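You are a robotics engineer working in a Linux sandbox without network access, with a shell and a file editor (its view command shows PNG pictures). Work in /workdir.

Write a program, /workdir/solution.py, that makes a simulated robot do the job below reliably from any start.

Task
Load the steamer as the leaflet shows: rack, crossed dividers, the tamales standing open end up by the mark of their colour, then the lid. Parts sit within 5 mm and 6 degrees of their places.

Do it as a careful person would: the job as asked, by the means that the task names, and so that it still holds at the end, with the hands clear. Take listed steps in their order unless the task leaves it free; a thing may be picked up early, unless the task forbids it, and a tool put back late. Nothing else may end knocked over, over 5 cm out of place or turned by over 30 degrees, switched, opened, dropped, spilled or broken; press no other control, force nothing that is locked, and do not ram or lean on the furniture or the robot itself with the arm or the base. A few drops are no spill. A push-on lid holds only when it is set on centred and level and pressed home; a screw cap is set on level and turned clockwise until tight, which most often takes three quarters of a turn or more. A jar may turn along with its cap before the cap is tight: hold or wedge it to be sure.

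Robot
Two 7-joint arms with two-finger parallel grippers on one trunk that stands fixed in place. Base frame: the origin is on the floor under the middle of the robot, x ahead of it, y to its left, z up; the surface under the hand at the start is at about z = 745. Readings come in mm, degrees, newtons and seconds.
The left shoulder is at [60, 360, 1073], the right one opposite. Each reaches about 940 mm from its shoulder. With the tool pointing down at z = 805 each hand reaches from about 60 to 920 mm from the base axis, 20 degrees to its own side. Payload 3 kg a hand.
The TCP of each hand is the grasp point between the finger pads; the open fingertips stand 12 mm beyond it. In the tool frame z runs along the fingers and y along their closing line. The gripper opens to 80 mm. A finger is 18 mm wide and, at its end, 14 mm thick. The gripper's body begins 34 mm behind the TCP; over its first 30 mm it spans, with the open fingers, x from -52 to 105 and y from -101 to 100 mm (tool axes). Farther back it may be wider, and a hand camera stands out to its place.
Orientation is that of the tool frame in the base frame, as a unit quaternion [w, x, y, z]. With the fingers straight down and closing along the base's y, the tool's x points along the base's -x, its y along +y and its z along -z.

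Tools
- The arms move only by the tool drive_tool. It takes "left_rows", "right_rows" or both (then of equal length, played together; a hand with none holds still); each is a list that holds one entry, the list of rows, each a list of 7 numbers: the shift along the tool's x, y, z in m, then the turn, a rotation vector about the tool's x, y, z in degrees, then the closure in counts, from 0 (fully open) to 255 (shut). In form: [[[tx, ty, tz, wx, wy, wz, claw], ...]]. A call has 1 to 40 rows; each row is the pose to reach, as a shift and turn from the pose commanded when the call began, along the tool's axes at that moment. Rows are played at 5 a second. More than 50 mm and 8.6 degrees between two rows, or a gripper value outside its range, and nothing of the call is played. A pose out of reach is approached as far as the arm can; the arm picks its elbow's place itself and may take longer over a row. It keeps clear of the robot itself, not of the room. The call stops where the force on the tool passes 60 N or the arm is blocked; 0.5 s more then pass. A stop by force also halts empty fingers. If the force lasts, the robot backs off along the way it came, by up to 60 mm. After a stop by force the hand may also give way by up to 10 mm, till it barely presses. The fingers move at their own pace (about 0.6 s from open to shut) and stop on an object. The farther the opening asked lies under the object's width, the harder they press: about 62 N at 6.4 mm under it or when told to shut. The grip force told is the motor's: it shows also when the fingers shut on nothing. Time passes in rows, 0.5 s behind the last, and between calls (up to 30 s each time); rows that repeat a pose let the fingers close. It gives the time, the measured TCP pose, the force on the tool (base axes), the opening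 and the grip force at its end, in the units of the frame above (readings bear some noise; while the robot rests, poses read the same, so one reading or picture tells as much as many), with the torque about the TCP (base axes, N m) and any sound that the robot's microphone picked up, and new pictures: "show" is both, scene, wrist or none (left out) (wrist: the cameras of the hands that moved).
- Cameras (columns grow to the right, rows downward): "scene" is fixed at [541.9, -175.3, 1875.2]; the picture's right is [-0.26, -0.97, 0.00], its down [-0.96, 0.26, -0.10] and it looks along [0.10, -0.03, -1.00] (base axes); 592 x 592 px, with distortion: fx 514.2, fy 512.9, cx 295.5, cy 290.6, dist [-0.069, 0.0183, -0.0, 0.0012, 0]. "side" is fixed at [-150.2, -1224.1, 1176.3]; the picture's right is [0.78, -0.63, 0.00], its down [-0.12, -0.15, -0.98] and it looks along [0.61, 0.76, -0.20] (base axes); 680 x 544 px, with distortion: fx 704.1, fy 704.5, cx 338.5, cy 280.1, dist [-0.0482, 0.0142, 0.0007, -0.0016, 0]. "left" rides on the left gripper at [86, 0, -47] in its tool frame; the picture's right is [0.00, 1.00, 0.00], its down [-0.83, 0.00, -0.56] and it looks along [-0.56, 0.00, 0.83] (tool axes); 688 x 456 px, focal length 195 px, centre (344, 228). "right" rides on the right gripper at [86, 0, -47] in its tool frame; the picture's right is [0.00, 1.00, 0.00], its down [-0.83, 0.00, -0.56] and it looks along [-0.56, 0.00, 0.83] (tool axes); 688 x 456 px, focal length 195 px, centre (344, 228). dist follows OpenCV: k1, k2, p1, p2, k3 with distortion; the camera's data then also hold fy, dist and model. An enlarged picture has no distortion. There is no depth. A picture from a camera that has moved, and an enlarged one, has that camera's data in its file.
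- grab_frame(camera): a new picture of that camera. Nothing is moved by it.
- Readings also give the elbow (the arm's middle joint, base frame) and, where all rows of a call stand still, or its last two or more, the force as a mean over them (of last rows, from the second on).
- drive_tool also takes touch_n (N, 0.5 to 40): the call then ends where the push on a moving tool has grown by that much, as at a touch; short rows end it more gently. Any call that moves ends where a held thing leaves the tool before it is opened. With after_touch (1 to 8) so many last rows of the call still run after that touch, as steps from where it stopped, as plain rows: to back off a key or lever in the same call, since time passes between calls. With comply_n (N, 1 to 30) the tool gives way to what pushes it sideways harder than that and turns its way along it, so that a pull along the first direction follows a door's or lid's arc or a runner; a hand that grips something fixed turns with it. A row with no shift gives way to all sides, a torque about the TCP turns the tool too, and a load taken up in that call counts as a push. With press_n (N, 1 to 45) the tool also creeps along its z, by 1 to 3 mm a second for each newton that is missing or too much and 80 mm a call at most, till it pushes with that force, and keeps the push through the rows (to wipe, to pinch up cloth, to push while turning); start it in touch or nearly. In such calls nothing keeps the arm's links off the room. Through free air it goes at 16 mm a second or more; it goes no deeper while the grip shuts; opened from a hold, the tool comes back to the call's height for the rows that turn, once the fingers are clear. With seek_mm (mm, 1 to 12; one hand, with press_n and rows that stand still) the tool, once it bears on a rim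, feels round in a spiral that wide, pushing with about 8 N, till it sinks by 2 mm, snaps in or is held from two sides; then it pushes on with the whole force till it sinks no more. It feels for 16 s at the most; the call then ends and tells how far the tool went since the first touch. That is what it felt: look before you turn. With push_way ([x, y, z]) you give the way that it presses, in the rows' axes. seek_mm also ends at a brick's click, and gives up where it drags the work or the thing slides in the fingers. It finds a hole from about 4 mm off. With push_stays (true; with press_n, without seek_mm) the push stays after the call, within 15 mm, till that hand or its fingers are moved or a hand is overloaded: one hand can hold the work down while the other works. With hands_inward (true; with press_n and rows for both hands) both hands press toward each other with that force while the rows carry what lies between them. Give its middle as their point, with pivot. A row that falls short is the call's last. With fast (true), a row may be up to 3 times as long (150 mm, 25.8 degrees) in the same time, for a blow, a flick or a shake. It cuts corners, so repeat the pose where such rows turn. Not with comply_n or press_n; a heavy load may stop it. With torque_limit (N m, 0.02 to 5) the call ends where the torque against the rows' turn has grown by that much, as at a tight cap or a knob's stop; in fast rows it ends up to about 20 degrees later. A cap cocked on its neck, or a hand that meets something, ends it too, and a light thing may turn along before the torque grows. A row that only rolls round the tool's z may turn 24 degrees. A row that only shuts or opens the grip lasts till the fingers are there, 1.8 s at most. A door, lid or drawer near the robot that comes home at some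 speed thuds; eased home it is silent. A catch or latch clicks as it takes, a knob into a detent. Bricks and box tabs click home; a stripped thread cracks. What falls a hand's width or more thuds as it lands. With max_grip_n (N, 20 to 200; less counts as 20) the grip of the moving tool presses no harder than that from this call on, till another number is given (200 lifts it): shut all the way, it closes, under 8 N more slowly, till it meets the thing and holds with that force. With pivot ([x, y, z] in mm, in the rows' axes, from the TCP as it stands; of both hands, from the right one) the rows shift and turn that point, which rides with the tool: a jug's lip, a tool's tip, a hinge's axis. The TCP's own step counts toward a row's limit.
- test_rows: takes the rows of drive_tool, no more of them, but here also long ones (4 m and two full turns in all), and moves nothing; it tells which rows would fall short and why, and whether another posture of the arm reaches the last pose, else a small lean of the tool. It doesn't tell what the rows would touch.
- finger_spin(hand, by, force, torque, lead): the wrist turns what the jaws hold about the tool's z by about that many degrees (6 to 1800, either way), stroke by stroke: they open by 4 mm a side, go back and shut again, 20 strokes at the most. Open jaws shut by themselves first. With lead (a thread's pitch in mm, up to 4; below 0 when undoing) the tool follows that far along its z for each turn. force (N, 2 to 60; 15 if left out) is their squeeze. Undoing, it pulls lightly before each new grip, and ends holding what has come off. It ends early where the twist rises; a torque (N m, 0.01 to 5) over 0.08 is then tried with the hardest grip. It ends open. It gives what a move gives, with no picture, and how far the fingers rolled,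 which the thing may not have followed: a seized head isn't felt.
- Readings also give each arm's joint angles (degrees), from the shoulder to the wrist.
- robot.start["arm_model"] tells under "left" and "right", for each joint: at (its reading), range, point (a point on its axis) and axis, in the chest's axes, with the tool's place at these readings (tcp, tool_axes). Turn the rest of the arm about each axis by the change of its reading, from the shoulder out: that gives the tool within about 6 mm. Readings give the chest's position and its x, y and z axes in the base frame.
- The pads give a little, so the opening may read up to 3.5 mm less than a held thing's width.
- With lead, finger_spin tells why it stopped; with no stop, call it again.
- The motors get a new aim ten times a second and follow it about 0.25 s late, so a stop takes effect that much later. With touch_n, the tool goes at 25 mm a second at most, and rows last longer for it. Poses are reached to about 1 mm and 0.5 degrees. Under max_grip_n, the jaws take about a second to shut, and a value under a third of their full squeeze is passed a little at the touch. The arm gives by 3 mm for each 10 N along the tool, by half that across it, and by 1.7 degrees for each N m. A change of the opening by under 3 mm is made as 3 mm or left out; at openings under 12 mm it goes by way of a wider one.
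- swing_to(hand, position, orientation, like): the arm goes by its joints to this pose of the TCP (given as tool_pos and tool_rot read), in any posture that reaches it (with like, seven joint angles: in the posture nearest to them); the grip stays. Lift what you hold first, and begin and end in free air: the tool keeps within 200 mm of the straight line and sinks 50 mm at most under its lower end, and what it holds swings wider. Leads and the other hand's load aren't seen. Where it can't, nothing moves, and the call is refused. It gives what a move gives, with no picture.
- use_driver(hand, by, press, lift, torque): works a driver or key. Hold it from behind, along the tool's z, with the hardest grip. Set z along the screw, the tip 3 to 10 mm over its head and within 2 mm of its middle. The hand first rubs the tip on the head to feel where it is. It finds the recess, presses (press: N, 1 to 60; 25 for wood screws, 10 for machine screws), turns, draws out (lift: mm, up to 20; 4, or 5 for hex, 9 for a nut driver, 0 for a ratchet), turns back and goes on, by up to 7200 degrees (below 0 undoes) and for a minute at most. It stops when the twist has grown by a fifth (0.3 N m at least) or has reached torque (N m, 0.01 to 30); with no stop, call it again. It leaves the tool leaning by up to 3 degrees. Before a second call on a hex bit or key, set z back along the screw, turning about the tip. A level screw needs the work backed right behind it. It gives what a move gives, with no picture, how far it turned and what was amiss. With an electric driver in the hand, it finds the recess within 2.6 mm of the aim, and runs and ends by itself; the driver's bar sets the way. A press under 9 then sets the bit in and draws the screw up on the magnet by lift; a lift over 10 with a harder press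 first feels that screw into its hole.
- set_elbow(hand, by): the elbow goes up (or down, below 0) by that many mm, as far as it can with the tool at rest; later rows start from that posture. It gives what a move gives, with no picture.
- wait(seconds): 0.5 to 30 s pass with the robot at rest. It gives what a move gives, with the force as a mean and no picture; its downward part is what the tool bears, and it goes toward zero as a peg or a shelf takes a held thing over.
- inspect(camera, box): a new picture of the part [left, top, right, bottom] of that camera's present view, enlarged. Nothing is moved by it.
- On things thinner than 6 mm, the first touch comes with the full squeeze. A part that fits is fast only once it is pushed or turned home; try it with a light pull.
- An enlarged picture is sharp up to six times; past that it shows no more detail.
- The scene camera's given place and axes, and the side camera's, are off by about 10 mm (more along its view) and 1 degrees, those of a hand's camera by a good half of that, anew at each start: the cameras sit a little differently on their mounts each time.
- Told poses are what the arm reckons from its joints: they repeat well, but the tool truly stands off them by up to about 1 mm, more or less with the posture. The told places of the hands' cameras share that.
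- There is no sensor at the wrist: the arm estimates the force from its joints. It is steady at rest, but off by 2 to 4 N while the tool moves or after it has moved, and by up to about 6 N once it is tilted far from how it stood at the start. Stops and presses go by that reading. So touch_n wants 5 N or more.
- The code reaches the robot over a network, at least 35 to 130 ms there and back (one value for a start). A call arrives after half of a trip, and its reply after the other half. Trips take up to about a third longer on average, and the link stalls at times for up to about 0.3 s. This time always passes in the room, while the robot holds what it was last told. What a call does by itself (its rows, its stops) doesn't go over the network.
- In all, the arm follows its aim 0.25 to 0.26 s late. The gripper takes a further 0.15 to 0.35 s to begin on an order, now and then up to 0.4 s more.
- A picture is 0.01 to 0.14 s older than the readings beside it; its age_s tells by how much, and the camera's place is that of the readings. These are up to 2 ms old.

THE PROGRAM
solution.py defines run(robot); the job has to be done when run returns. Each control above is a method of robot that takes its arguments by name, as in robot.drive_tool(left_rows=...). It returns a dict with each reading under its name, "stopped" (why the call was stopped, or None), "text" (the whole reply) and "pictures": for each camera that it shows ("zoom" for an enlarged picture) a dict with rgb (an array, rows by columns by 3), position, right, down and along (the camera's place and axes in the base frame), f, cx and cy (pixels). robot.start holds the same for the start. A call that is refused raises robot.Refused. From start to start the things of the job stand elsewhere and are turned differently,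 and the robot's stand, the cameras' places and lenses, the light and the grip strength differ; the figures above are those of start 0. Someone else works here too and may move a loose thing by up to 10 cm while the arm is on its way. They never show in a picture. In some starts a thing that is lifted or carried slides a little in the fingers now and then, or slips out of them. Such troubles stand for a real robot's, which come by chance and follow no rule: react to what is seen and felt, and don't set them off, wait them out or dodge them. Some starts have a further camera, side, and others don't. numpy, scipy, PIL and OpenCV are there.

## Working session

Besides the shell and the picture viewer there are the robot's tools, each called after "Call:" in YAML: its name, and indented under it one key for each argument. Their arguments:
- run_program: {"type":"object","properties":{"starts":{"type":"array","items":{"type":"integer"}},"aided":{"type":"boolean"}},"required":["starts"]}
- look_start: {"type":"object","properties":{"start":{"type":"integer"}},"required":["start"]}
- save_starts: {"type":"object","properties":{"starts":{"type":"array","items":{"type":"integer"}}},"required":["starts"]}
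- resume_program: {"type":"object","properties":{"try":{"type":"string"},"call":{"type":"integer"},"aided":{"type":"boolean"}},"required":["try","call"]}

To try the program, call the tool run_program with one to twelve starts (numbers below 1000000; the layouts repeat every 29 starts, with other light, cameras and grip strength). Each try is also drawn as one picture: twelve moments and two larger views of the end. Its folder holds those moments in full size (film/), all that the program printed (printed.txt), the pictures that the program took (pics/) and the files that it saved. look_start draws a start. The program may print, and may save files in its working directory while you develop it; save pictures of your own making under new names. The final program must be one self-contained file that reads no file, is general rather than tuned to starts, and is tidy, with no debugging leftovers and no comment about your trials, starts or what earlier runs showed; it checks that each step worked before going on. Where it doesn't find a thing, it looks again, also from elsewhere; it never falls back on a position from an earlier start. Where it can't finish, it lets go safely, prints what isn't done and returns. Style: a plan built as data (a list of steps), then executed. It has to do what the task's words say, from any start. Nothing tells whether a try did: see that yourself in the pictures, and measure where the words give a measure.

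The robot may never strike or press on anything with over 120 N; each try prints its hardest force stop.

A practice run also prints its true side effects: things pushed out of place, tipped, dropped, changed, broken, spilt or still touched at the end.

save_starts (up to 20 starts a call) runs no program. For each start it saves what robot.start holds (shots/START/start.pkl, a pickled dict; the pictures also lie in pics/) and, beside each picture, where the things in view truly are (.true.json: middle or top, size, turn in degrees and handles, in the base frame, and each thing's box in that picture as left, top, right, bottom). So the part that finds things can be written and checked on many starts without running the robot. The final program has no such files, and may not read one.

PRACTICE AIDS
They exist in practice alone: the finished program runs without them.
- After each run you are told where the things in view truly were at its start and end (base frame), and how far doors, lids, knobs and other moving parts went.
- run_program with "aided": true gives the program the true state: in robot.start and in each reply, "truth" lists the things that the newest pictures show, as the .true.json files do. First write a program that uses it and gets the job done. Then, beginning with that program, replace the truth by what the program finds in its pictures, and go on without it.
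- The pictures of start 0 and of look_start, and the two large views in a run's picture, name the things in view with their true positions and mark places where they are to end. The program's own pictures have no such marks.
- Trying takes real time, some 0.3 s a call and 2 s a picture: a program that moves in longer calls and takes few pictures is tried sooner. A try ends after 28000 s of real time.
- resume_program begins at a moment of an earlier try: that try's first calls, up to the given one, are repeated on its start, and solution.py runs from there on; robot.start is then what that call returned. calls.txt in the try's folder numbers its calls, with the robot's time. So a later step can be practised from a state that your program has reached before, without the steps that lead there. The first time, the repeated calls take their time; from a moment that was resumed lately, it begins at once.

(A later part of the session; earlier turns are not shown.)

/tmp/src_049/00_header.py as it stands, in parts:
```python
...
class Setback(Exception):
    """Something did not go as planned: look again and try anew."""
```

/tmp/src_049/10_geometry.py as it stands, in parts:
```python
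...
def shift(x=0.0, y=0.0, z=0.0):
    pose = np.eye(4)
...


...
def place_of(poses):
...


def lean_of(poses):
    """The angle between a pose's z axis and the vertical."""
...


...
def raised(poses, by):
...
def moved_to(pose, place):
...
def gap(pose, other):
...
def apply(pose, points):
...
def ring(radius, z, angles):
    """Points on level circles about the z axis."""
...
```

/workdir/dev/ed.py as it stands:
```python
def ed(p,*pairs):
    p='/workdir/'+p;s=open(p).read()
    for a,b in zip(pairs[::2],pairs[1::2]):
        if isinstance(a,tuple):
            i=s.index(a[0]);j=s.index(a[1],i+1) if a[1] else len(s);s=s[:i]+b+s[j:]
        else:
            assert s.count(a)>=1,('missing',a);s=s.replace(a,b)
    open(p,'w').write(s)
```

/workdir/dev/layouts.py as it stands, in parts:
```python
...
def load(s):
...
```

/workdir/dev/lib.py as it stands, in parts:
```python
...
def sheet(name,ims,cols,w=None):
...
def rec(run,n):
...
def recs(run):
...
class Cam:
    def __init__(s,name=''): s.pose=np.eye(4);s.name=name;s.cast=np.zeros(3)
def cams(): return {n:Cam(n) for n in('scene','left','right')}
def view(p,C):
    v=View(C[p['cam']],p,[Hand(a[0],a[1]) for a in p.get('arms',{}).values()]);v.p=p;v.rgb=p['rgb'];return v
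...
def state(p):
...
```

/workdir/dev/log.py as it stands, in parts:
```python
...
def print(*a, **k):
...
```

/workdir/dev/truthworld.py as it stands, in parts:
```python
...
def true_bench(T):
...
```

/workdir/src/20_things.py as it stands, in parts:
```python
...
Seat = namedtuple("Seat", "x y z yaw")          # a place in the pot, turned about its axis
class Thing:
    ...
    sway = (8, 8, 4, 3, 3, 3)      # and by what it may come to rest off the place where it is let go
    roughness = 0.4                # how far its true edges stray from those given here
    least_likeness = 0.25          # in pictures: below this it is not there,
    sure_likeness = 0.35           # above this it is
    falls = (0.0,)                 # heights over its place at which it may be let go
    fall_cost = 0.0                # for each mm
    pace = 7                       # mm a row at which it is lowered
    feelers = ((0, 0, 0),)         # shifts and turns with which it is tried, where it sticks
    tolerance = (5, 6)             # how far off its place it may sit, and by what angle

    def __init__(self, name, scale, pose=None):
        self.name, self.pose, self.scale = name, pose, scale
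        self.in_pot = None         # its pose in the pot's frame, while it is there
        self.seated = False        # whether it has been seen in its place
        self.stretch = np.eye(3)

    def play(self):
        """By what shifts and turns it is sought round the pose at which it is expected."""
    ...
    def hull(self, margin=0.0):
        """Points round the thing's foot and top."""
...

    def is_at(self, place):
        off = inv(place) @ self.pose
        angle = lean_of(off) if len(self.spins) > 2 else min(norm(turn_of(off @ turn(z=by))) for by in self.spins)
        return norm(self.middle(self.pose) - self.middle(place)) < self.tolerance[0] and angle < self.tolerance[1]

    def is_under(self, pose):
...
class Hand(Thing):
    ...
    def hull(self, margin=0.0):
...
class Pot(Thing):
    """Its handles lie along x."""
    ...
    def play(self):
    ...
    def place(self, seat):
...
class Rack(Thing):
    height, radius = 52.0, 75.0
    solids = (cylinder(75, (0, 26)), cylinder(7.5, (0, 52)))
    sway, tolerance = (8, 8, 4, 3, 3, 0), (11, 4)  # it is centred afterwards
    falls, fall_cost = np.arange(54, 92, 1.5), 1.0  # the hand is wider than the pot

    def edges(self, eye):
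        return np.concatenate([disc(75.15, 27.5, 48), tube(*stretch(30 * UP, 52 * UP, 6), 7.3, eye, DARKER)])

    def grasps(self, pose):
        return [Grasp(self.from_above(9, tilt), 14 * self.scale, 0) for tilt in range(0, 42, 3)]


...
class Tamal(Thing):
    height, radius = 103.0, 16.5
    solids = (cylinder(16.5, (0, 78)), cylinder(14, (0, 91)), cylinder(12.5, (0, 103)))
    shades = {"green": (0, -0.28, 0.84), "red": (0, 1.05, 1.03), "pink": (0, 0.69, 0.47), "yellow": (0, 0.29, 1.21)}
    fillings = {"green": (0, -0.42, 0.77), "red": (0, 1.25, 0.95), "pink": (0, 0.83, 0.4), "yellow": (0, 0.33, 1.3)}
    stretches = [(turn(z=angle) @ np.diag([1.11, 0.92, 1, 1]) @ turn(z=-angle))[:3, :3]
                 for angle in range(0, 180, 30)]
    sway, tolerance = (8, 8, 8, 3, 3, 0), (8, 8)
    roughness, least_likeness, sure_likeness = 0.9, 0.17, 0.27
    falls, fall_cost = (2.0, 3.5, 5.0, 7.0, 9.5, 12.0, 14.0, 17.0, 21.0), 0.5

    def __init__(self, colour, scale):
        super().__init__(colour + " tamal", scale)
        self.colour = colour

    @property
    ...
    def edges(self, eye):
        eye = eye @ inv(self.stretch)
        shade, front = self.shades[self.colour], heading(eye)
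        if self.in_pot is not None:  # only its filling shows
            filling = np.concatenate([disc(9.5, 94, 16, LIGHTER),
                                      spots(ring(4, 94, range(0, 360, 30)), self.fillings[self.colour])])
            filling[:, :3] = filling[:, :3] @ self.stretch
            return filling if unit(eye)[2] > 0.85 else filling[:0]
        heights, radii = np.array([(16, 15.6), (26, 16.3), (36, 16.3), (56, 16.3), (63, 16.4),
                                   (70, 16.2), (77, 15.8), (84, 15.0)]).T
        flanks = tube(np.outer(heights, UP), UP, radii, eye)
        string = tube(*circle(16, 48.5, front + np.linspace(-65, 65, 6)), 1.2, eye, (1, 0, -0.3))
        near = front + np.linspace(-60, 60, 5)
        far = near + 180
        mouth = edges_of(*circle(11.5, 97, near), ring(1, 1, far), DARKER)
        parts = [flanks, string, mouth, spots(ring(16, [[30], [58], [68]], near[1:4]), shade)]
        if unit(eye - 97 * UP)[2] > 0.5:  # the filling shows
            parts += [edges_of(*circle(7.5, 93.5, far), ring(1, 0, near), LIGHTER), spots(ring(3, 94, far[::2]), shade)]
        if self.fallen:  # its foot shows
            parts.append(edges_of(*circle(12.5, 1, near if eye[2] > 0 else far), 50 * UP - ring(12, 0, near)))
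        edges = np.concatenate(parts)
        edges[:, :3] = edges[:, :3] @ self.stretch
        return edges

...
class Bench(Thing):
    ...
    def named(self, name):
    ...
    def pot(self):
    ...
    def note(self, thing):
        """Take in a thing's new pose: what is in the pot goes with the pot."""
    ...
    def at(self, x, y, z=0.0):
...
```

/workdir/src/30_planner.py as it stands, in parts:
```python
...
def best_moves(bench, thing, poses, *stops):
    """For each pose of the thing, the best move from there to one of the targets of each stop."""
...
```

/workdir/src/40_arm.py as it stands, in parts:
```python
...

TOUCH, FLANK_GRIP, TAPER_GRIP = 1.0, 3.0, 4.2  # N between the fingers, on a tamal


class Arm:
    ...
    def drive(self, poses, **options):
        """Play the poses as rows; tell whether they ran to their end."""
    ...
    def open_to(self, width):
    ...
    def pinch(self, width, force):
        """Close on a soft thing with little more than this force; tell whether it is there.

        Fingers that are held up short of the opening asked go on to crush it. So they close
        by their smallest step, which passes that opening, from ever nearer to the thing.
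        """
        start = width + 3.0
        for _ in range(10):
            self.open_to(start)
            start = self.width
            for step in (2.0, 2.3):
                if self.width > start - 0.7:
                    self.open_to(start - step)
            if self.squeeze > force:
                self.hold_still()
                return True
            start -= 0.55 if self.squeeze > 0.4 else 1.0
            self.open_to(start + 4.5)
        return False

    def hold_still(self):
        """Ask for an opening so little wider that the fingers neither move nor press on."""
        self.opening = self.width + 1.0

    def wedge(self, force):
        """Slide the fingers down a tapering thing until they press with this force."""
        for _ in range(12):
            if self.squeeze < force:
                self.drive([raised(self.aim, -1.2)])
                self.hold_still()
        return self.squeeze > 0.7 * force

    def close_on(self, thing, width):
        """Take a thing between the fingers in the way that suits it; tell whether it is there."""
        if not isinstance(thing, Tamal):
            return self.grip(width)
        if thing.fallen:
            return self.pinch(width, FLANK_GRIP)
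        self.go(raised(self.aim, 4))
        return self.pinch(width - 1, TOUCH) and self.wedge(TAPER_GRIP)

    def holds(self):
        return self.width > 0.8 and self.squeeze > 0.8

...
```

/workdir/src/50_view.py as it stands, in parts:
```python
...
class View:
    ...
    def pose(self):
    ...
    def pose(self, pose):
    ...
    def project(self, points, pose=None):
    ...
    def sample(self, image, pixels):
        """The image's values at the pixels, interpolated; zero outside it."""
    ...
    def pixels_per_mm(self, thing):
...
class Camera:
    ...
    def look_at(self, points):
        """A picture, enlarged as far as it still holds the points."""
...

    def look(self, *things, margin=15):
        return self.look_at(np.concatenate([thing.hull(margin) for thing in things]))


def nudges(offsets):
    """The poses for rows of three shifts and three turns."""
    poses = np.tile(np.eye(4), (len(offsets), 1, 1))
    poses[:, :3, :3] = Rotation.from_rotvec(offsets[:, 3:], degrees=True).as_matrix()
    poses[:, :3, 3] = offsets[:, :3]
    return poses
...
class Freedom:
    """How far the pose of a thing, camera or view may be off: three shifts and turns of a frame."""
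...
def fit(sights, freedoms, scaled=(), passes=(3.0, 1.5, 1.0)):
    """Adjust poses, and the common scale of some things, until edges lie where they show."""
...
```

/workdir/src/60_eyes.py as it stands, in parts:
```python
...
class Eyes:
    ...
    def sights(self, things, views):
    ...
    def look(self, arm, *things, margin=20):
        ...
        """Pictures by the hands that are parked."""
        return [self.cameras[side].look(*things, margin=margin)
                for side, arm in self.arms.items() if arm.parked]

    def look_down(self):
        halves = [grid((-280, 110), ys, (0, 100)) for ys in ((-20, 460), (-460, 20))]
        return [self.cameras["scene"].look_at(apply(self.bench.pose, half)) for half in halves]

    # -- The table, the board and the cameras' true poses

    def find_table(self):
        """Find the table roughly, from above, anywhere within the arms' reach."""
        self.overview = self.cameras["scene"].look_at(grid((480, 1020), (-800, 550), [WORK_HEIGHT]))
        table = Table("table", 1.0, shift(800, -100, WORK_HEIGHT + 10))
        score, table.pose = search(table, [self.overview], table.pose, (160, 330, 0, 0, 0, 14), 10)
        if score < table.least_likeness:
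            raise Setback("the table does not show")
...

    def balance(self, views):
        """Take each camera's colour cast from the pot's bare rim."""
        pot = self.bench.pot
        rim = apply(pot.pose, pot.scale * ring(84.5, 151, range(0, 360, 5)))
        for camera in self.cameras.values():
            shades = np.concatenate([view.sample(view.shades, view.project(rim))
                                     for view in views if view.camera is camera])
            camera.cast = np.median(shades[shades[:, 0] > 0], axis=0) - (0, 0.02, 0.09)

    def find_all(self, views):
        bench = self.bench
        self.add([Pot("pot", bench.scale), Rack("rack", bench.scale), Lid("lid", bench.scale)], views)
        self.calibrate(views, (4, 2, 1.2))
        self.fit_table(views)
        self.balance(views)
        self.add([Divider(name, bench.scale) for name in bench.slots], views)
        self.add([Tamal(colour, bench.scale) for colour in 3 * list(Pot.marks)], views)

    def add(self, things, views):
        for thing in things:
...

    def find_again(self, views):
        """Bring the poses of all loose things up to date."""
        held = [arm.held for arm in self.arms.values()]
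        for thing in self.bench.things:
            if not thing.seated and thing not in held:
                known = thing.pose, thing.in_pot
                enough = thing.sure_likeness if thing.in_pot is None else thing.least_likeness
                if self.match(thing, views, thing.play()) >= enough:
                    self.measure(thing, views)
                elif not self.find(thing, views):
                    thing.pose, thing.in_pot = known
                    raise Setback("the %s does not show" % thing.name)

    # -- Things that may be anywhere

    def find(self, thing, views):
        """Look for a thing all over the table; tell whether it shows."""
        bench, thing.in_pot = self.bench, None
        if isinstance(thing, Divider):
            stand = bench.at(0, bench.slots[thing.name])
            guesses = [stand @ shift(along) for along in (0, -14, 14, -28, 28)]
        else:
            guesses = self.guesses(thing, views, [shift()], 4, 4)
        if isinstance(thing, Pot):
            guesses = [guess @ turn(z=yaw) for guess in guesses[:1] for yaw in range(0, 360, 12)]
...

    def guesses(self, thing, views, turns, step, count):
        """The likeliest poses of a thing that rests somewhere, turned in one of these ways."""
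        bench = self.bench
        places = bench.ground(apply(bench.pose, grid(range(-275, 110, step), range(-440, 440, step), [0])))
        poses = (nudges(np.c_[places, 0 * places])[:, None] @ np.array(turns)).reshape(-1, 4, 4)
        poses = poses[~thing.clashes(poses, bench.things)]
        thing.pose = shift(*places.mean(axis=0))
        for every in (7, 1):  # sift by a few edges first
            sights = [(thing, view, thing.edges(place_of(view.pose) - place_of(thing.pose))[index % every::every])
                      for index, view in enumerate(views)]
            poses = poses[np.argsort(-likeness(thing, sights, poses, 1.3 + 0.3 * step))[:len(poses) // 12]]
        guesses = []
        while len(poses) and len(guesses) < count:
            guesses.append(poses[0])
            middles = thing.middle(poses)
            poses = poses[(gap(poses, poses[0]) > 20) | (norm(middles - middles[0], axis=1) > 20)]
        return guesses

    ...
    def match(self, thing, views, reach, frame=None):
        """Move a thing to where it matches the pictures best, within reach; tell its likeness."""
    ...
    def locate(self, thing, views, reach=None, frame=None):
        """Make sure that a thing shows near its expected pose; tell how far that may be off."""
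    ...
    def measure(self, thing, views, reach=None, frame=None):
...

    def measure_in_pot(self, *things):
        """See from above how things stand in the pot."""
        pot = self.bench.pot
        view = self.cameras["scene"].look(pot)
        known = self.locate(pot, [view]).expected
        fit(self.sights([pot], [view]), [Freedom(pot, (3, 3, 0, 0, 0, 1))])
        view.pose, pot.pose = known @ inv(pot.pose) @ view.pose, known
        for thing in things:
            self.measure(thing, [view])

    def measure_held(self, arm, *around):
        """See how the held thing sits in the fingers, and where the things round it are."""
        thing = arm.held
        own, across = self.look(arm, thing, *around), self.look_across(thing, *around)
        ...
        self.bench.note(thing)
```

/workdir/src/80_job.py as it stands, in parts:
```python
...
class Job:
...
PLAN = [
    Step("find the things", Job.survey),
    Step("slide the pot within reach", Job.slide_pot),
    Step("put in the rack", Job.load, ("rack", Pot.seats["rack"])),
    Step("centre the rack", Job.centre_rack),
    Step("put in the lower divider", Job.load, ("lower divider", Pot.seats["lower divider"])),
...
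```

```bash
cd /workdir && cat > /tmp/e.py <<'E'
import sys;sys.path.insert(0,'dev')
from ed import ed
ed('src/40_arm.py',
'TOUCH, FLANK_GRIP, TAPER_GRIP = 1.0, 3.0, 4.2','TOUCH, FLANK_GRIP, TAPER_GRIP = 0.8, 3.0, 4.4',
('        start = width + 3.0\n','    def hold_still'),'''        start = width + 3.0
        for _ in range(14):
            self.open_to(start)
            before = self.width
            for step in (1.9, 2.1, 2.3):
                if self.width > before - 0.7:
                    self.open_to(before - step)
            held_up = self.width - (before - FINGER_STEP)
            if self.squeeze > force or self.holds() and held_up > 0.6:
                self.hold_still()
                return True
            start -= np.clip(0.8 - held_up, 0.25, 0.55 if self.squeeze > 0.4 else 0.8)
            self.open_to(start + 4.5)
        return False

''',
('        for _ in range(12):\n            if self.squeeze < force:','    def close_on'),'''        felt = self.squeeze
        for _ in range(13):
            if felt < force:
                self.drive([raised(self.aim, -1.1)])
                self.hold_still()
                felt += 0.65 * (self.squeeze - felt)
        return felt > 0.6 * force

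''',
'self.width > 0.8 and self.squeeze > 0.8','self.width > 0.8 and self.squeeze > 0.6',
"on a tamal\n","on a tamal\nFINGER_STEP = 3.0  # the least by which the fingers move\n")
E
python3 /tmp/e.py; cat dev/plan_all.py dev/truthworld.py dev/fill.py; grep -h "measure pot" runs/053_start34/log.txt | head -8; grep -n -E "^##|== appr" runs/053_start34/log.txt | head
```

```text
from lib import *
import layouts
def one(s):
    b=true_bench(layouts.load(s));k=b.scale;t0=time.time()
    b.pot.pose=loading_spot(b)
    steps=[('rack',shift(z=3.5*k)),('lower divider',shift(z=29.5*k)@turn(z=90)),('upper divider',shift(z=29.5*k))]
    for c,a in Pot.marks.items():
        for x,y in((20.3,60.5),(60.5,20.3),(26,26)): steps.append((c+' tamal',turn(z=a-45)@shift(x*k,y*k,29.5*k)))
    steps.append(('lid',shift(z=145*k)))
    out=[str((apply(inv(b.pose),place_of(b.pot.pose))[:2]/k).round())]
    for n,seat in steps:
        place=b.pot.pose@seat
        c=[t for t in b.named(n) if t.seat is None]
        t=min(c,key=lambda t:best_moves(b,t,[t.pose],[(place,0,t.falls)])[0].cost) if len(c)>1 else c[0]
        for i in range(4):
            m=next_move(b,t,place)
            if m.cost==np.inf: out.append(n[0]+':FAIL');break
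            fin=np.allclose(m.target,place)
            _,_,tool=best_release(b,m.side,t,[(m.target,0,t.falls)],m.grasp)
            if 'tamal' not in n or m.cost>11 or not fin: out.append(f"{n[0]}{m.side[0].upper()}{180-lean_of(m.pick):.0f}x{m.grasp.hold[0,3]:.0f}"+(f"f{(tool@inv(m.grasp.hold))[2,3]-place[2,3]:.0f}c{m.cost:.0f}" if fin else f"->{180-lean_of(tool):.0f}{apply(inv(b.pose),t.middle(m.target)).round().astype(int)}c{m.cost:.0f}"))
            t.pose=m.target
            if fin:break
        t.pose=place;t.seat=seat
    return f'{s} {time.time()-t0:.0f}s '+' '.join(out)
if __name__=='__main__':
    from multiprocessing import Pool
    for r in Pool(2).imap(one,[int(a) for a in sys.argv[1:]] or range(29)): print(r,flush=True)


def true_pose(t, bench):
    c = np.array(t['centre'], float); h = t['size'][2] if t['tilt'] < 12 else max(t['size'])
    if 'tamal' in t['name']: h = 103 * bench.scale
    yaw = t['yaw'] + (90 if 'pot' in t['name'] else 0)
    if 'tamal' in t['name'] and t['tilt'] > 12:
        return moved_to(bench.pose, c) @ turn(x=-t['tilt']) @ shift(z=-h / 2)
    return shift(*c) @ turn(z=yaw) @ shift(z=-h / 2)


def true_bench(T):
    D = sorted([t for t in T if 'divider' in t['name']], key=lambda t: t['name'])
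    lo, up = [np.array(t['centre']) for t in D]
    O = (lo + up) / 2; k = np.mean([D[0]['size'][0] / 162] + [max(t['size']) / 233.3 for t in T if 'pot' in t['name']])
    O[2] = np.mean([t['centre'][2] - k * h / 2 for t in T for n, h in (('pot', 150), ('rack', 52), ('divider', 93)) if n in t['name']] + [D[0]['foot_top_z'][0]])
    b = Bench(Table('table', 1.0, shift(*O) @ turn(z=heading(lo - up) - 90)), k)
    for t in T:
        n = t['name'].replace('steamer ', '')
        b.things.append(Tamal(n.split()[0], k) if 'tamal' in n else {'pot': Pot, 'rack': Rack}.get(n, Divider)(n, k)); b.things[-1].pose = true_pose(t, b)
    b.things.append(Lid('lid', k, b.at(-4, -262)))
    return b
# fill.py run : filling scores at all seats in each scene picture of the pot
from lib import *
for run in sys.argv[1:]:
  for p in recs(run):
    if p['cam']!='scene' or 'bench' not in p: continue
    E=state(p);b=E.bench
    if not any(isinstance(t,Tamal) and t.in_pot is not None for t in b.things): continue
    v=view(p,E.cameras);E.cameras['scene'].look=lambda *a:v
    try: E.measure_in_pot()
    except Setback: continue
    o=[]
    for st in [s for s in PLAN if s.words.startswith('stand')]:
        t=Tamal(st.details[0].split()[0],b.scale);pose=t.pose=b.pot.place(st.details[1]);t.in_pot=np.eye(4);keep=b.things;b.things=[x for x in keep if gap(x.pose,pose)>10]
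        s=E.match(t,[v],t.play());o.append(('%2.0f/%.0f ' if len(keep)>len(b.things) else '(%2.0f/%.0f)')%(100*s,lean_of(t.pose)));b.things=keep
    print(p['n'],*o)
  print(v.sample(cv2.GaussianBlur(v.shades,(0,0),3),v.project(np.array([apply(t.pose,[0,0,94*t.scale]) for c in Pot.marks for t in b.named(c+' tamal')]))).reshape(4,3,3).mean(1)[:,1:].ravel()-np.tile(v.camera.cast[1:],4))
   measure pot err [-0.6 -0.   0.3] lean 0.2/0 yaw 0.4
   measure pot err [-0.7 -0.2  0.5] lean 0.3/0 yaw 0.4
   measure pot err [-0.7 -0.3  0.7] lean 0.4/0 yaw 0.5
   measure pot err [-0.9  0.3  0.2] lean 0.5/0 yaw 0.1
77:== approach pot right lean 0
102:== approach rack left lean 33
153:== approach lower divider right lean 25
181:## put in the lower divider: the pot is not where it should be
198:## put in the lower divider: the pot does not show
211:## put in the lower divider: the pot does not show
224:## put in the lower divider: the pot does not show
225:## Not done: put in the lower divider; cross it with the upper divider; stand green tamal 1; stand green tamal 2; stand green tamal 3; stand red tamal 1; stand red tamal 2; stand red tamal 3; stand pink tamal 1; stand pink tamal 2; stand pink tamal 3; stand yellow tamal 1; stand yellow tamal 2; stand yellow tamal 3; put on the lid; clear the hands
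229:##   ! 134 right leave_off [-1.3 -0.9  1.1] ['stopped in row 13 (right hand): the force on the t']
```

```bash
cd /workdir && export OMP_NUM_THREADS=1 && cat > dev/spots.py <<'E'
from lib import *
import layouts
def one(s):
    b=true_bench(layouts.load(s));k=b.scale;pot=b.pot;start=pot.pose;out=[]
    for x in (-105,-120,-135,-150,-165):
        opts=[]
        for y in (-30,-15,0,15,30):
            pot.pose=moved_to(start,place_of(b.at(x,y)))
            opts.append((sum(best_moves(b,p,[p.pose],[(pot.place(pot.seats[n]),0.,p.falls)])[0].cost for n in b.slots for p in b.named(n))+(y/20)**2,y))
        c,y=min(opts);pot.pose=moved_to(start,place_of(b.at(x,y)));keep=[(t,t.pose) for t in b.things];cs=[]
        for st in PLAN:
            if st.action is Job.load:
                n,seat=st.details;place=pot.place(seat);T=[t for t in b.named(n) if not t.seated]
                ms=[best_moves(b,t,[t.pose],[(place,0.,t.falls)])[0].cost for t in T];t=T[np.argmin(ms)];t.pose=place;t.seated=True
                if 'div' not in n: cs.append(min(ms))
        for t,p in keep: t.pose=p;t.seated=False
        cs=np.array(cs);tc=cs[1:-1]
        out.append('%3.0f y%3d r%2.0f t%2.0f/%d'%(c,y,cs[0],tc[tc<np.inf].mean(),(tc==np.inf).sum()))
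    return '%2d x%d '%(s,b.pose[0,3])+' | '.join(out)
if __name__=='__main__':
    from multiprocessing import Pool
    for r in Pool(2).imap(one,[int(a) for a in sys.argv[1:]] or range(29)): print(r,flush=True)
E
cd dev && timeout 570 python3 spots.py 0 1 2 3 4 5 6 7 8 9 10 11 12 13
```

```text
multiprocessing.pool.RemoteTraceback: 
"""
Traceback (most recent call last):
  File "/workdir/dev/spots.py", line 4, in one
    b=true_bench(layouts.load(s));k=b.scale;pot=b.pot;start=pot.pose;out=[]
  File "/workdir/dev/truthworld.py", line 14, in true_bench
    lo, up = [np.array(t['centre']) for t in D]
    ^^^^^^
ValueError: not enough values to unpack (expected 2, got 0)
"""

The above exception was the direct cause of the following exception:

Traceback (most recent call last):
  File "/workdir/dev/spots.py", line 22, in <module>
    for r in Pool(2).imap(one,[int(a) for a in sys.argv[1:]] or range(29)): print(r,flush=True)
             ~~~~~~~~~~~~^^^^^^^^^^^^^^^^^^^^^^^^^^^^^^^^^^^^^^^^^^^^^^^^^
ValueError: not enough values to unpack (expected 2, got 0)
```

```bash
cd /workdir && export OMP_NUM_THREADS=1 && (timeout 2400 python3 dev/spots.py > /tmp/spots.txt 2>&1 &) ; sleep 240; cat /tmp/spots.txt
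```

```text
(no output)
```

```bash
sleep 200; cat /tmp/spots.txt; ps aux | grep spots | head -3
```

```text
 0 x832   9 y-15 r86 t 5/0 |   8 y-15 r86 t 5/0 |   7 y  0 r83 t 5/0 |   7 y  0 r83 t 5/0 |   6 y  0 r83 t 5/0
 1 x859 inf y-30 r91 t 5/1 |  15 y-30 r85 t 5/1 |  12 y-30 r85 t 5/1 |  10 y-15 r85 t 5/1 |  10 y-15 r85 t 5/1
agent     2676  0.0  0.0   7696  3228 ?        S    19:57   0:00 timeout 2400 python3 dev/spots.py
```

```bash
cd /workdir && export OMP_NUM_THREADS=1; cat /tmp/spots.txt | tail -n +3; pkill -f spots.py; sed -i 's/        for st in PLAN:/        for st in PLAN[:3]:/; s/out.append(.*/out.append("%3.0f y%3d r%2.0f"%(c,y,cs[0]))/; s/for y in (-30,-15,0,15,30)/for y in (-45,-30,-15,0,15,30,45)/' dev/spots.py; timeout 570 python3 dev/spots.py
```

```text
 0 x832   9 y-15 r86 |   8 y-15 r86 |   7 y  0 r83 |   7 y  0 r83 |   6 y  0 r83
 1 x859  20 y-45 rinf |  15 y-30 r85 |  12 y-30 r85 |  10 y-15 r85 |  10 y-15 r85
 2 x828  19 y-45 r74 |  12 y-30 r72 |   9 y-15 r70 |   9 y  0 r70 |   8 y  0 r70
 3 x817  15 y  0 r68 |  10 y-30 r68 |   8 y-15 r68 |   7 y  0 r68 |   7 y  0 r68
 4 x838 inf y-45 r73 |  16 y  0 r73 |  13 y-15 r73 |  11 y-15 r73 |  10 y-15 r73
 5 x866 inf y-45 r92 |  19 y-45 r87 |  16 y-15 r87 |  13 y-15 r87 |  12 y-15 r87
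 6 x831  16 y-15 r75 |  13 y-30 r75 |  10 y  0 r75 |   8 y  0 r75 |   8 y  0 r75
 7 x848  18 y  0 r74 |  13 y-30 r74 |   9 y  0 r74 |   9 y  0 r74 |   9 y  0 r74
 8 x834  19 y-45 r77 |  15 y-15 r72 |  10 y-15 r72 |   9 y-15 r71 |   8 y  0 r71
 9 x806   8 y-15 r81 |   7 y  0 r81 |   6 y  0 r81 |   6 y  0 r80 |   6 y  0 r80
10 x838  15 y  0 r74 |  13 y-30 r74 |  10 y-15 r74 |   9 y  0 r74 |   8 y  0 r74
11 x812  13 y-30 r72 |  11 y-15 r70 |  10 y-30 r70 |   9 y-15 r69 |   8 y  0 r69
12 x834  14 y 15 r67 |  11 y 15 r67 |   8 y 15 r67 |   8 y 15 r67 |   7 y  0 r67
13 x847  15 y-15 r82 |  12 y-15 r79 |  10 y-30 r79 |   8 y-15 r76 |   8 y  0 r76
14 x863  19 y-15 r90 |  18 y-30 r90 |  14 y-30 r88 |  12 y-15 r88 |  11 y-15 r88
15 x868 inf y-45 r96 |  19 y-45 r88 |  15 y-30 r84 |  13 y-15 r84 |  12 y-15 r84
16 x846  15 y-15 r80 |  14 y-15 r78 |  11 y-30 r77 |  10 y-15 r76 |   9 y  0 r76
17 x826  12 y-30 r81 |  11 y-15 r77 |  10 y-15 r76 |   9 y  0 r75 |   8 y  0 r75
18 x853  26 y-15 r75 |  18 y  0 r73 |  12 y  0 r73 |  10 y  0 r73 |   9 y  0 r73
19 x817   9 y  0 r66 |   8 y 15 r66 |   7 y  0 r66 |   7 y  0 r66 |   6 y  0 r66
20 x817  10 y  0 r65 |   9 y  0 r64 |   7 y  0 r64 |   7 y  0 r64 |   6 y  0 r64
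21 x822  11 y-30 r76 |   9 y-15 r72 |   8 y  0 r69 |   8 y  0 r69 |   7 y  0 r69
22 x820   8 y-15 r76 |   8 y-15 r76 |   7 y-15 r76 |   7 y-15 r76 |   6 y  0 r76
23 x811  12 y-30 r75 |  10 y-15 r73 |   9 y  0 r73 |   8 y  0 r73 |   8 y  0 r73
```

```bash
cd /workdir && ls runs/053_start58/film; python3 -c "
import cv2;im=cv2.imread('runs/053_start34/film.png');print(im.shape)"; cat shots/3/pics/000_scene.true.json | head -c 1500
```

```text
00_0s.png
01_72s.png
02_102s.png
03_149s.png
04_192s.png
05_266s.png
06_331s.png
07_460s.png
08_574s.png
09_786s.png
10_922s.png
11_1033s.png
(1000, 1280, 3)
{"time_s": 0.0, "things": [{"name": "steamer pot", "centre": [720.0, -81.0, 840.0], "size": [176.0, 239.0, 154.0], "yaw": -94.0, "tilt": 0, "foot_top_z": [763.0, 917.0], "box": [300, 242, 412, 336]}, {"name": "steamer rack", "centre": [826.0, 174.0, 790.0], "size": [154.0, 154.0, 54.0], "yaw": -91.0, "tilt": 0, "foot_top_z": [763.0, 817.0], "box": [307, 149, 373, 212]}, {"name": "lower divider", "centre": [819.0, 48.0, 811.0], "size": [166.0, 2.0, 96.0], "yaw": -1.0, "tilt": 2, "foot_top_z": [763.0, 859.0], "box": [329, 201, 401, 247]}, {"name": "upper divider", "centre": [815.0, -225.0, 811.0], "size": [166.0, 2.0, 96.0], "yaw": -1.0, "tilt": 2, "foot_top_z": [763.0, 859.0], "box": [384, 314, 463, 353]}, {"name": "green tamal", "centre": [612.0, -408.0, 816.0], "size": [34.0, 34.0, 106.0], "yaw": -91.0, "tilt": 0, "foot_top_z": [763.0, 869.0], "box": [368, 446, 391, 469]}, {"name": "green tamal", "centre": [614.0, -270.0, 816.0], "size": [34.0, 34.0, 106.0], "yaw": -91.0, "tilt": 0, "foot_top_z": [763.0, 869.0]}, {"name": "green tamal", "centre": [688.0, 163.0, 816.0], "size": [34.0, 34.0, 106.0], "yaw": -91.0, "tilt": 0, "foot_top_z": [763.0, 869.0], "box": [282, 190, 296, 217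]}, {"name": "red tamal", "centre": [681.0, -340.0, 816.0], "size": [34.0, 34.0, 106.0], "yaw": -91.0, "tilt": 0, "foot_top_z": [763.0, 869.0], "box": [381, 402, 405, 422]}, {"name": "red tamal", "centre": [687.0, 94.0, 816.0], "size": [34.0, 34.0, 106.0], "yaw": -91.0, "tilt": 0, "foot_top_z": [763.0,
```

View /workdir/runs/053_start58/film.png

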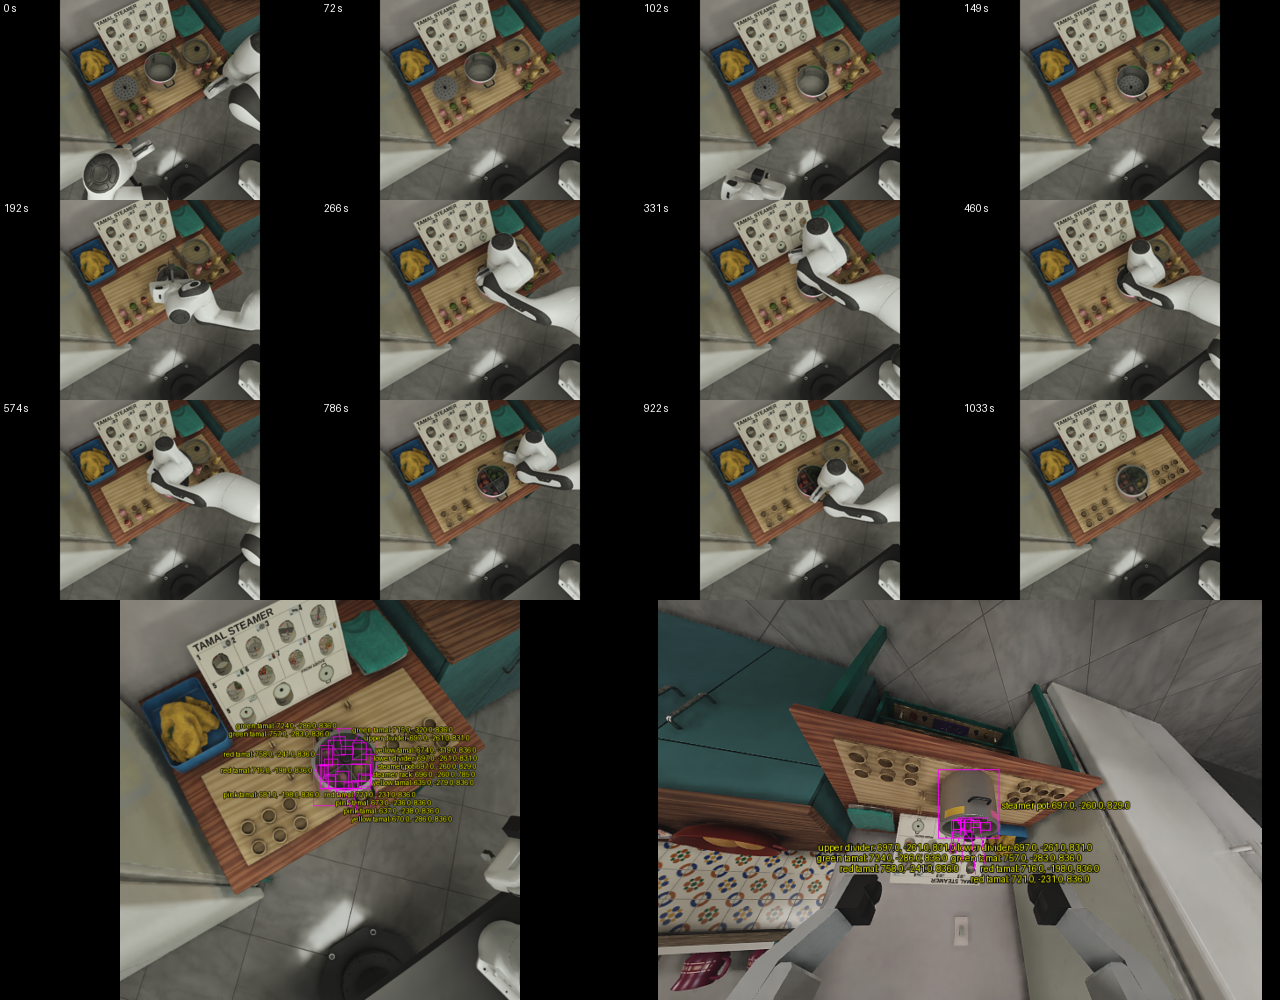

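```bash
cd /workdir && export OMP_NUM_THREADS=1 && cp -r src /tmp/src_054 && cat > /tmp/e.py <<'E'
import sys;sys.path.insert(0,'dev')
from ed import ed
ed('src/20_things.py',
'{"green": (0, -0.42, 0.77), "red": (0, 1.25, 0.95), "pink": (0, 0.83, 0.4), "yellow": (0, 0.33, 1.3)}',
'{"green": (0, -0.41, 0.72), "red": (0, 1.33, 1.05), "pink": (0, 0.75, 0.32), "yellow": (0, 0.3, 1.27)}')
E
python3 /tmp/e.py; for r in 053_start58 053_start7 049_start30 053_start39; do timeout 250 python3 dev/fill.py $r | tail -2; done
```

```text
681 43/1  41/2  39/3  34/5  22/3  32/4  46/0  48/3  46/2  48/1  48/1  42/1 
[-0.38  0.79  1.46  0.84  0.8   0.19  0.35  1.24]
838 46/1  45/0  45/1  31/1  29/1  27/2  49/2  53/1  54/3  50/1  49/1  46/4 
[-0.43  0.62  1.2   1.29  0.72  0.38  0.2   1.24]
560 43/1  47/1  46/2  39/2  41/3  41/3  41/2  38/1  (31/11) ( 8/22) (10/17) ( 5/21)
[-0.4   0.73  1.36  0.96  0.63  0.17  0.29  0.8 ]
731 39/3  42/1  42/2  25/2  18/2  24/2  49/1  (42/13) (43/9) ( 2/23) ( 7/17) ( 6/15)
[-0.3   0.62  1.2   0.71  0.28  0.02  0.23  0.65]
```

```bash
cd /workdir && export OMP_NUM_THREADS=1 && cat > /tmp/a.py <<'E'
import sys;sys.path.insert(0,'dev')
from lib import *
ims=[]
for run,n in (('053_start58',681),('053_start7',838),('049_start30',560),('053_start39',731)):
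    p=rec(run,n);E=state(p);b=E.bench;v=view(p,E.cameras);E.cameras['scene'].look=lambda *a:v;E.measure_in_pot()
    c=v.project(apply(b.pot.pose,[0,0,135]));r=int(95*v.pixels_per_mm(b.pot))
    ims.append(cv2.getRectSubPix(v.rgb,(2*r,2*r),tuple(c.astype(float))))
    sm=cv2.GaussianBlur(v.rgb.astype(np.float32),(0,0),3)
    print(run,v.camera.cast[1:],*[v.sample(sm,v.project(np.array([apply(t.pose,[0,0,94*t.scale]) for t in b.named(c+' tamal') if t.in_pot is not None]+[[0,0,0]])))[:-1].mean(0).round() for c in Pot.marks])
sheet('c6',ims,4,300)
E
python3 /tmp/a.py 2>/dev/null
```

```text
053_start58 [0.02 0.15] [56. 70. 33.] [114.  47.  39.] [153.  96. 100.] [140. 113.  55.]
053_start7 [-0.07 -0.04] [59. 80. 48.] [114.  59.  37.] [169. 118. 117.] [155. 145.  76.]
049_start30 [-0.1  0.1] [59. 80. 40.] [111.  52.  39.] [117.  74.  73.] [nan nan nan]
053_start39 [-0.06  0.07] [58. 72. 41.] [112.  57.  50.] [129.  89.  92.] [nan nan nan]
```

View /workdir/v/c6.png

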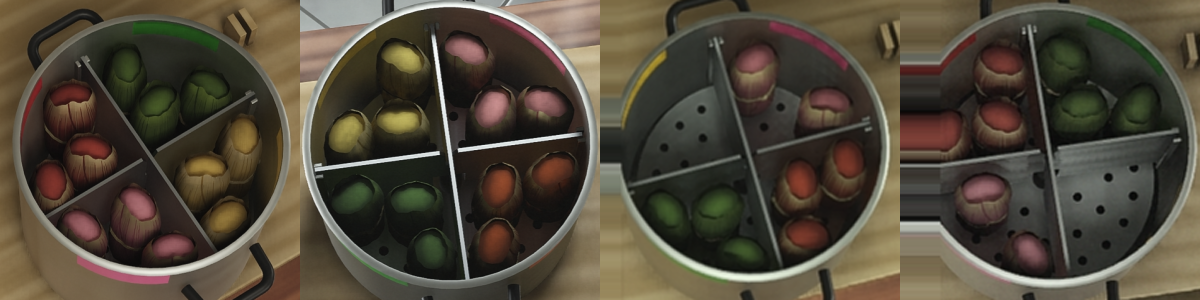

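```bash
cd /workdir && export OMP_NUM_THREADS=1 && cat > /tmp/e.py <<'E'
import sys;sys.path.insert(0,'dev')
from ed import ed
ed('src/20_things.py',
('    fillings = {','    stretches = [(turn'),'',
'        self.colour = colour\n','        self.colour, self.filling = colour, self.shades[colour]  # the latter as it shows from above\n',
'self.fillings[self.colour]','self.filling',
'''    def is_at(self, place):
''','''    def is_at(self, place, leniently=False):
        most = self.utmost if leniently else self.tolerance
''',
'< self.tolerance[0] and angle < self.tolerance[1]','< most[0] and angle < most[1]',
'''    tolerance = (5, 6)             # how far off its place it may sit, and by what angle
''','''    tolerance = (5, 6)             # how far off its place it should sit at most, and by what angle,
    utmost = (5, 6)                # and how far it may, where it cannot be set any better
''',
'''    sway, tolerance = (8, 8, 4, 3, 3, 0), (11, 4)  # it is centred afterwards''','''    sway, tolerance, utmost = (8, 8, 4, 3, 3, 0), (11, 4), (11, 6)  # it is centred afterwards''',
'sway, tolerance = (8, 8, 8, 3, 3, 0), (8, 8)','sway, tolerance, utmost = (8, 8, 8, 3, 3, 0), (8, 8), (15, 15)')
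ed('src/60_eyes.py',
('    def balance(self, views):','    def find_all'),'''    def balance(self, views):
        """Take each camera's colour cast from the pot's bare rim."""
        pot = self.bench.pot
        rim = apply(pot.pose, pot.scale * ring(84.5, 151, range(0, 360, 5)))
        for camera in self.cameras.values():
            camera.cast = camera.shade_at(rim, views) - (0, 0.02, 0.09)

    def learn_fillings(self, views):
        camera = self.cameras["scene"]
        for colour in Pot.marks:
            tamales = self.bench.named(colour + " tamal")
            middles = np.concatenate([apply(one.pose, one.scale * ring(3, 94, range(0, 360, 45))) for one in tamales])
            for tamal in tamales:
                tamal.filling = camera.shade_at(middles, views) - camera.cast

''',
'''for colour in 3 * list(Pot.marks)], views)
''','''for colour in 3 * list(Pot.marks)], views)
        self.learn_fillings(views)
''',
('    def find_again(self, views):','    # -- Things that may be anywhere'),'''    def find_again(self, views):
        """Bring the poses of all loose things up to date, first of those that have not strayed."""
        held, strays = [arm.held for arm in self.arms.values()], []
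        for thing in self.bench.things:
            if not thing.seated and thing not in held and not self.still_there(thing, views):
                strays.append(thing)
        for thing in strays:
            known = thing.pose, thing.in_pot
            if not (self.still_there(thing, views) or self.find_in_pot(thing) or self.find(thing, views)):
                thing.pose, thing.in_pot = known
                raise Setback("the %s does not show" % thing.name)

    def still_there(self, thing, views):
        """Measure a thing if it shows near its expected pose; tell whether it does."""
        expected, enough = thing.pose, thing.sure_likeness
        if thing.in_pot is not None:
            views, enough = [self.look_into_pot(), *views], thing.least_likeness
        if self.match(thing, views, thing.play()) < enough:
            thing.pose = expected
            return False
        self.measure(thing, views)
        return True

''',
'''    def guesses(self''','''    def find_in_pot(self, thing):
        """Look for a tamal that stands anywhere in the pot; tell whether it shows."""
        if not isinstance(thing, Tamal):
            return False
        pot, views = self.bench.pot, [self.look_into_pot()]
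        thing.in_pot = shift(z=pot.scale * Pot.shelf)
        thing.pose = pot.pose @ thing.in_pot
        score = self.match(thing, views, (68, 68, 0, 0, 0, 0))
        self.bench.note(thing)
        return score > thing.sure_likeness and pot.is_under(thing.pose)

    def guesses(self''',
('    def measure_in_pot(self, *things):','    def measure_held'),'''    def measure_in_pot(self, *things):
        view = self.look_into_pot()
        for thing in things:
            self.measure(thing, [view])

''',
'''    # -- The table, the board''','''    def look_into_pot(self):
        """A picture from above, shifted so that it shows the pot just where the hands saw it."""
        pot = self.bench.pot
        view = self.cameras["scene"].look(pot)
        known = self.locate(pot, [view]).expected
        fit(self.sights([pot], [view]), [Freedom(pot, (3, 3, 0, 0, 0, 1))])
        view.pose, pot.pose = known @ inv(pot.pose) @ view.pose, known
        return view

    # -- The table, the board''')
ed('src/50_view.py','''    def look(self, *things, margin=15):
        return self.look_at(np.concatenate([thing.hull(margin) for thing in things]))
''','''    def look(self, *things, margin=15):
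        return self.look_at(np.concatenate([thing.hull(margin) for thing in things]))

    def shade_at(self, points, views):
        """The usual shade of these points in those of the views that are its own."""
        shades = np.concatenate([view.sample(view.shades, view.project(points))
                                 for view in views if view.camera is self])
        return np.median(shades[shades[:, 0] > 0], axis=0)
''')
ed('dev/lib.py',"s.cast=np.zeros(3)\n","s.cast=np.zeros(3)\n    shade_at=Camera.shade_at\n")
E
python3 /tmp/e.py; cat > dev/fill.py <<'E'
# fill.py run : filling scores at all seats in each scene picture of the pot
from lib import *
for run in sys.argv[1:]:
  R=list(recs(run));F=None;last=None
  for i,p in enumerate(R):
    if F is None and len(p.get('bench',(0,0,[]))[2])==17:
        E=state(p);E.learn_fillings([view(q,E.cameras) for q in R[i-2:i]]);F={t.name:t.filling for t in E.bench.things if 'tamal' in t.name}
    if p['cam']!='scene' or 'bench' not in p or 'look_down' in p['stack']: continue
    E=state(p);b=E.bench
    T=[t for t in b.things if isinstance(t,Tamal) and t.in_pot is not None]
    if len(T)%4!=1 and len(T)!=12: continue
    v=view(p,E.cameras);E.cameras['scene'].look=lambda *a:v
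    try: E.measure_in_pot()
    except Setback: continue
    o=[]
    for c,m in Pot.marks.items():
      for x,y in ((20.5, 60.5), (60.5, 20.5), (25.8, 25.8)):
        t=Tamal(c,b.scale);t.filling=F[t.name];pose=t.pose=b.pot.place(Seat(x,y,Pot.shelf,m-45));t.in_pot=np.eye(4);keep=b.things;b.things=[x for x in keep if gap(x.pose,pose)>10]
        s=E.match(t,[v],t.play());o.append(('%2.0f/%.0f ' if len(keep)>len(b.things) else '(%2.0f/%.0f)')%(100*s,lean_of(t.pose)));b.things=keep
      t.pose=b.pot.place(Seat(0,0,Pot.shelf,0));o.append('[%2.0f]'%(100*E.match(t,[v],(68,68,0,0,0,0))))
    print(p['n'],*o)
E
for r in 053_start58 053_start7 049_start30 053_start39; do timeout 250 python3 dev/fill.py $r ; done
```

```text
219 42/1  (15/27) (29/11) [28] ( 6/23) ( 8/16) ( 6/7) [ 8] ( 9/13) (11/15) (12/27) [11] ( 5/15) ( 4/17) ( 5/9) [ 8]
392 42/1  42/2  41/1  [23] 43/5  30/3  (17/12) [16] ( 9/20) (11/15) (12/27) [16] ( 5/16) ( 4/23) ( 5/9) [ 6]
555 43/1  42/3  42/1  [23] 43/2  32/3  38/3  [ 5] 50/1  51/3  48/2  [30] ( 5/16) ( 3/17) ( 5/9) [ 5]
681 43/2  42/2  41/3  [23] 43/2  31/3  39/3  [ 9] 50/1  51/3  48/2  [30] 49/1  49/1  43/1  [26]
256 47/2  ( 9/17) (11/31) [10] ( 2/17) ( 9/9) (10/24) [10] (13/16) ( 6/15) (10/16) [10] ( 8/16) ( 9/17) (11/24) [10]
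475 47/1  46/0  46/1  [ 9] 41/0  39/2  (11/24) [ 9] (13/16) (10/18) (10/16) [ 9] ( 7/16) ( 7/18) (11/24) [ 9]
692 46/1  46/0  46/1  [ 7] 41/0  39/2  43/2  [ 7] 50/2  54/1  55/3  [12] ( 7/17) ( 7/18) ( 9/23) [ 7]
838 47/1  46/0  46/1  [ 7] 41/0  39/2  43/2  [ 4] 50/2  55/1  55/3  [14] 52/1  51/1  48/2  [19]
222 44/2  (32/28) (34/11) [33] ( 6/17) ( 6/11) ( 5/13) [ 7] ( 7/17) ( 4/10) ( 4/5) [ 7] ( 5/30) ( 7/17) ( 4/12) [ 7]
406 43/2  48/0  43/1  [13] 46/2  41/1  (13/11) [ 9] ( 6/23) ( 4/10) ( 4/5) [20] ( 5/25) ( 6/17) ( 4/15) [ 5]
```

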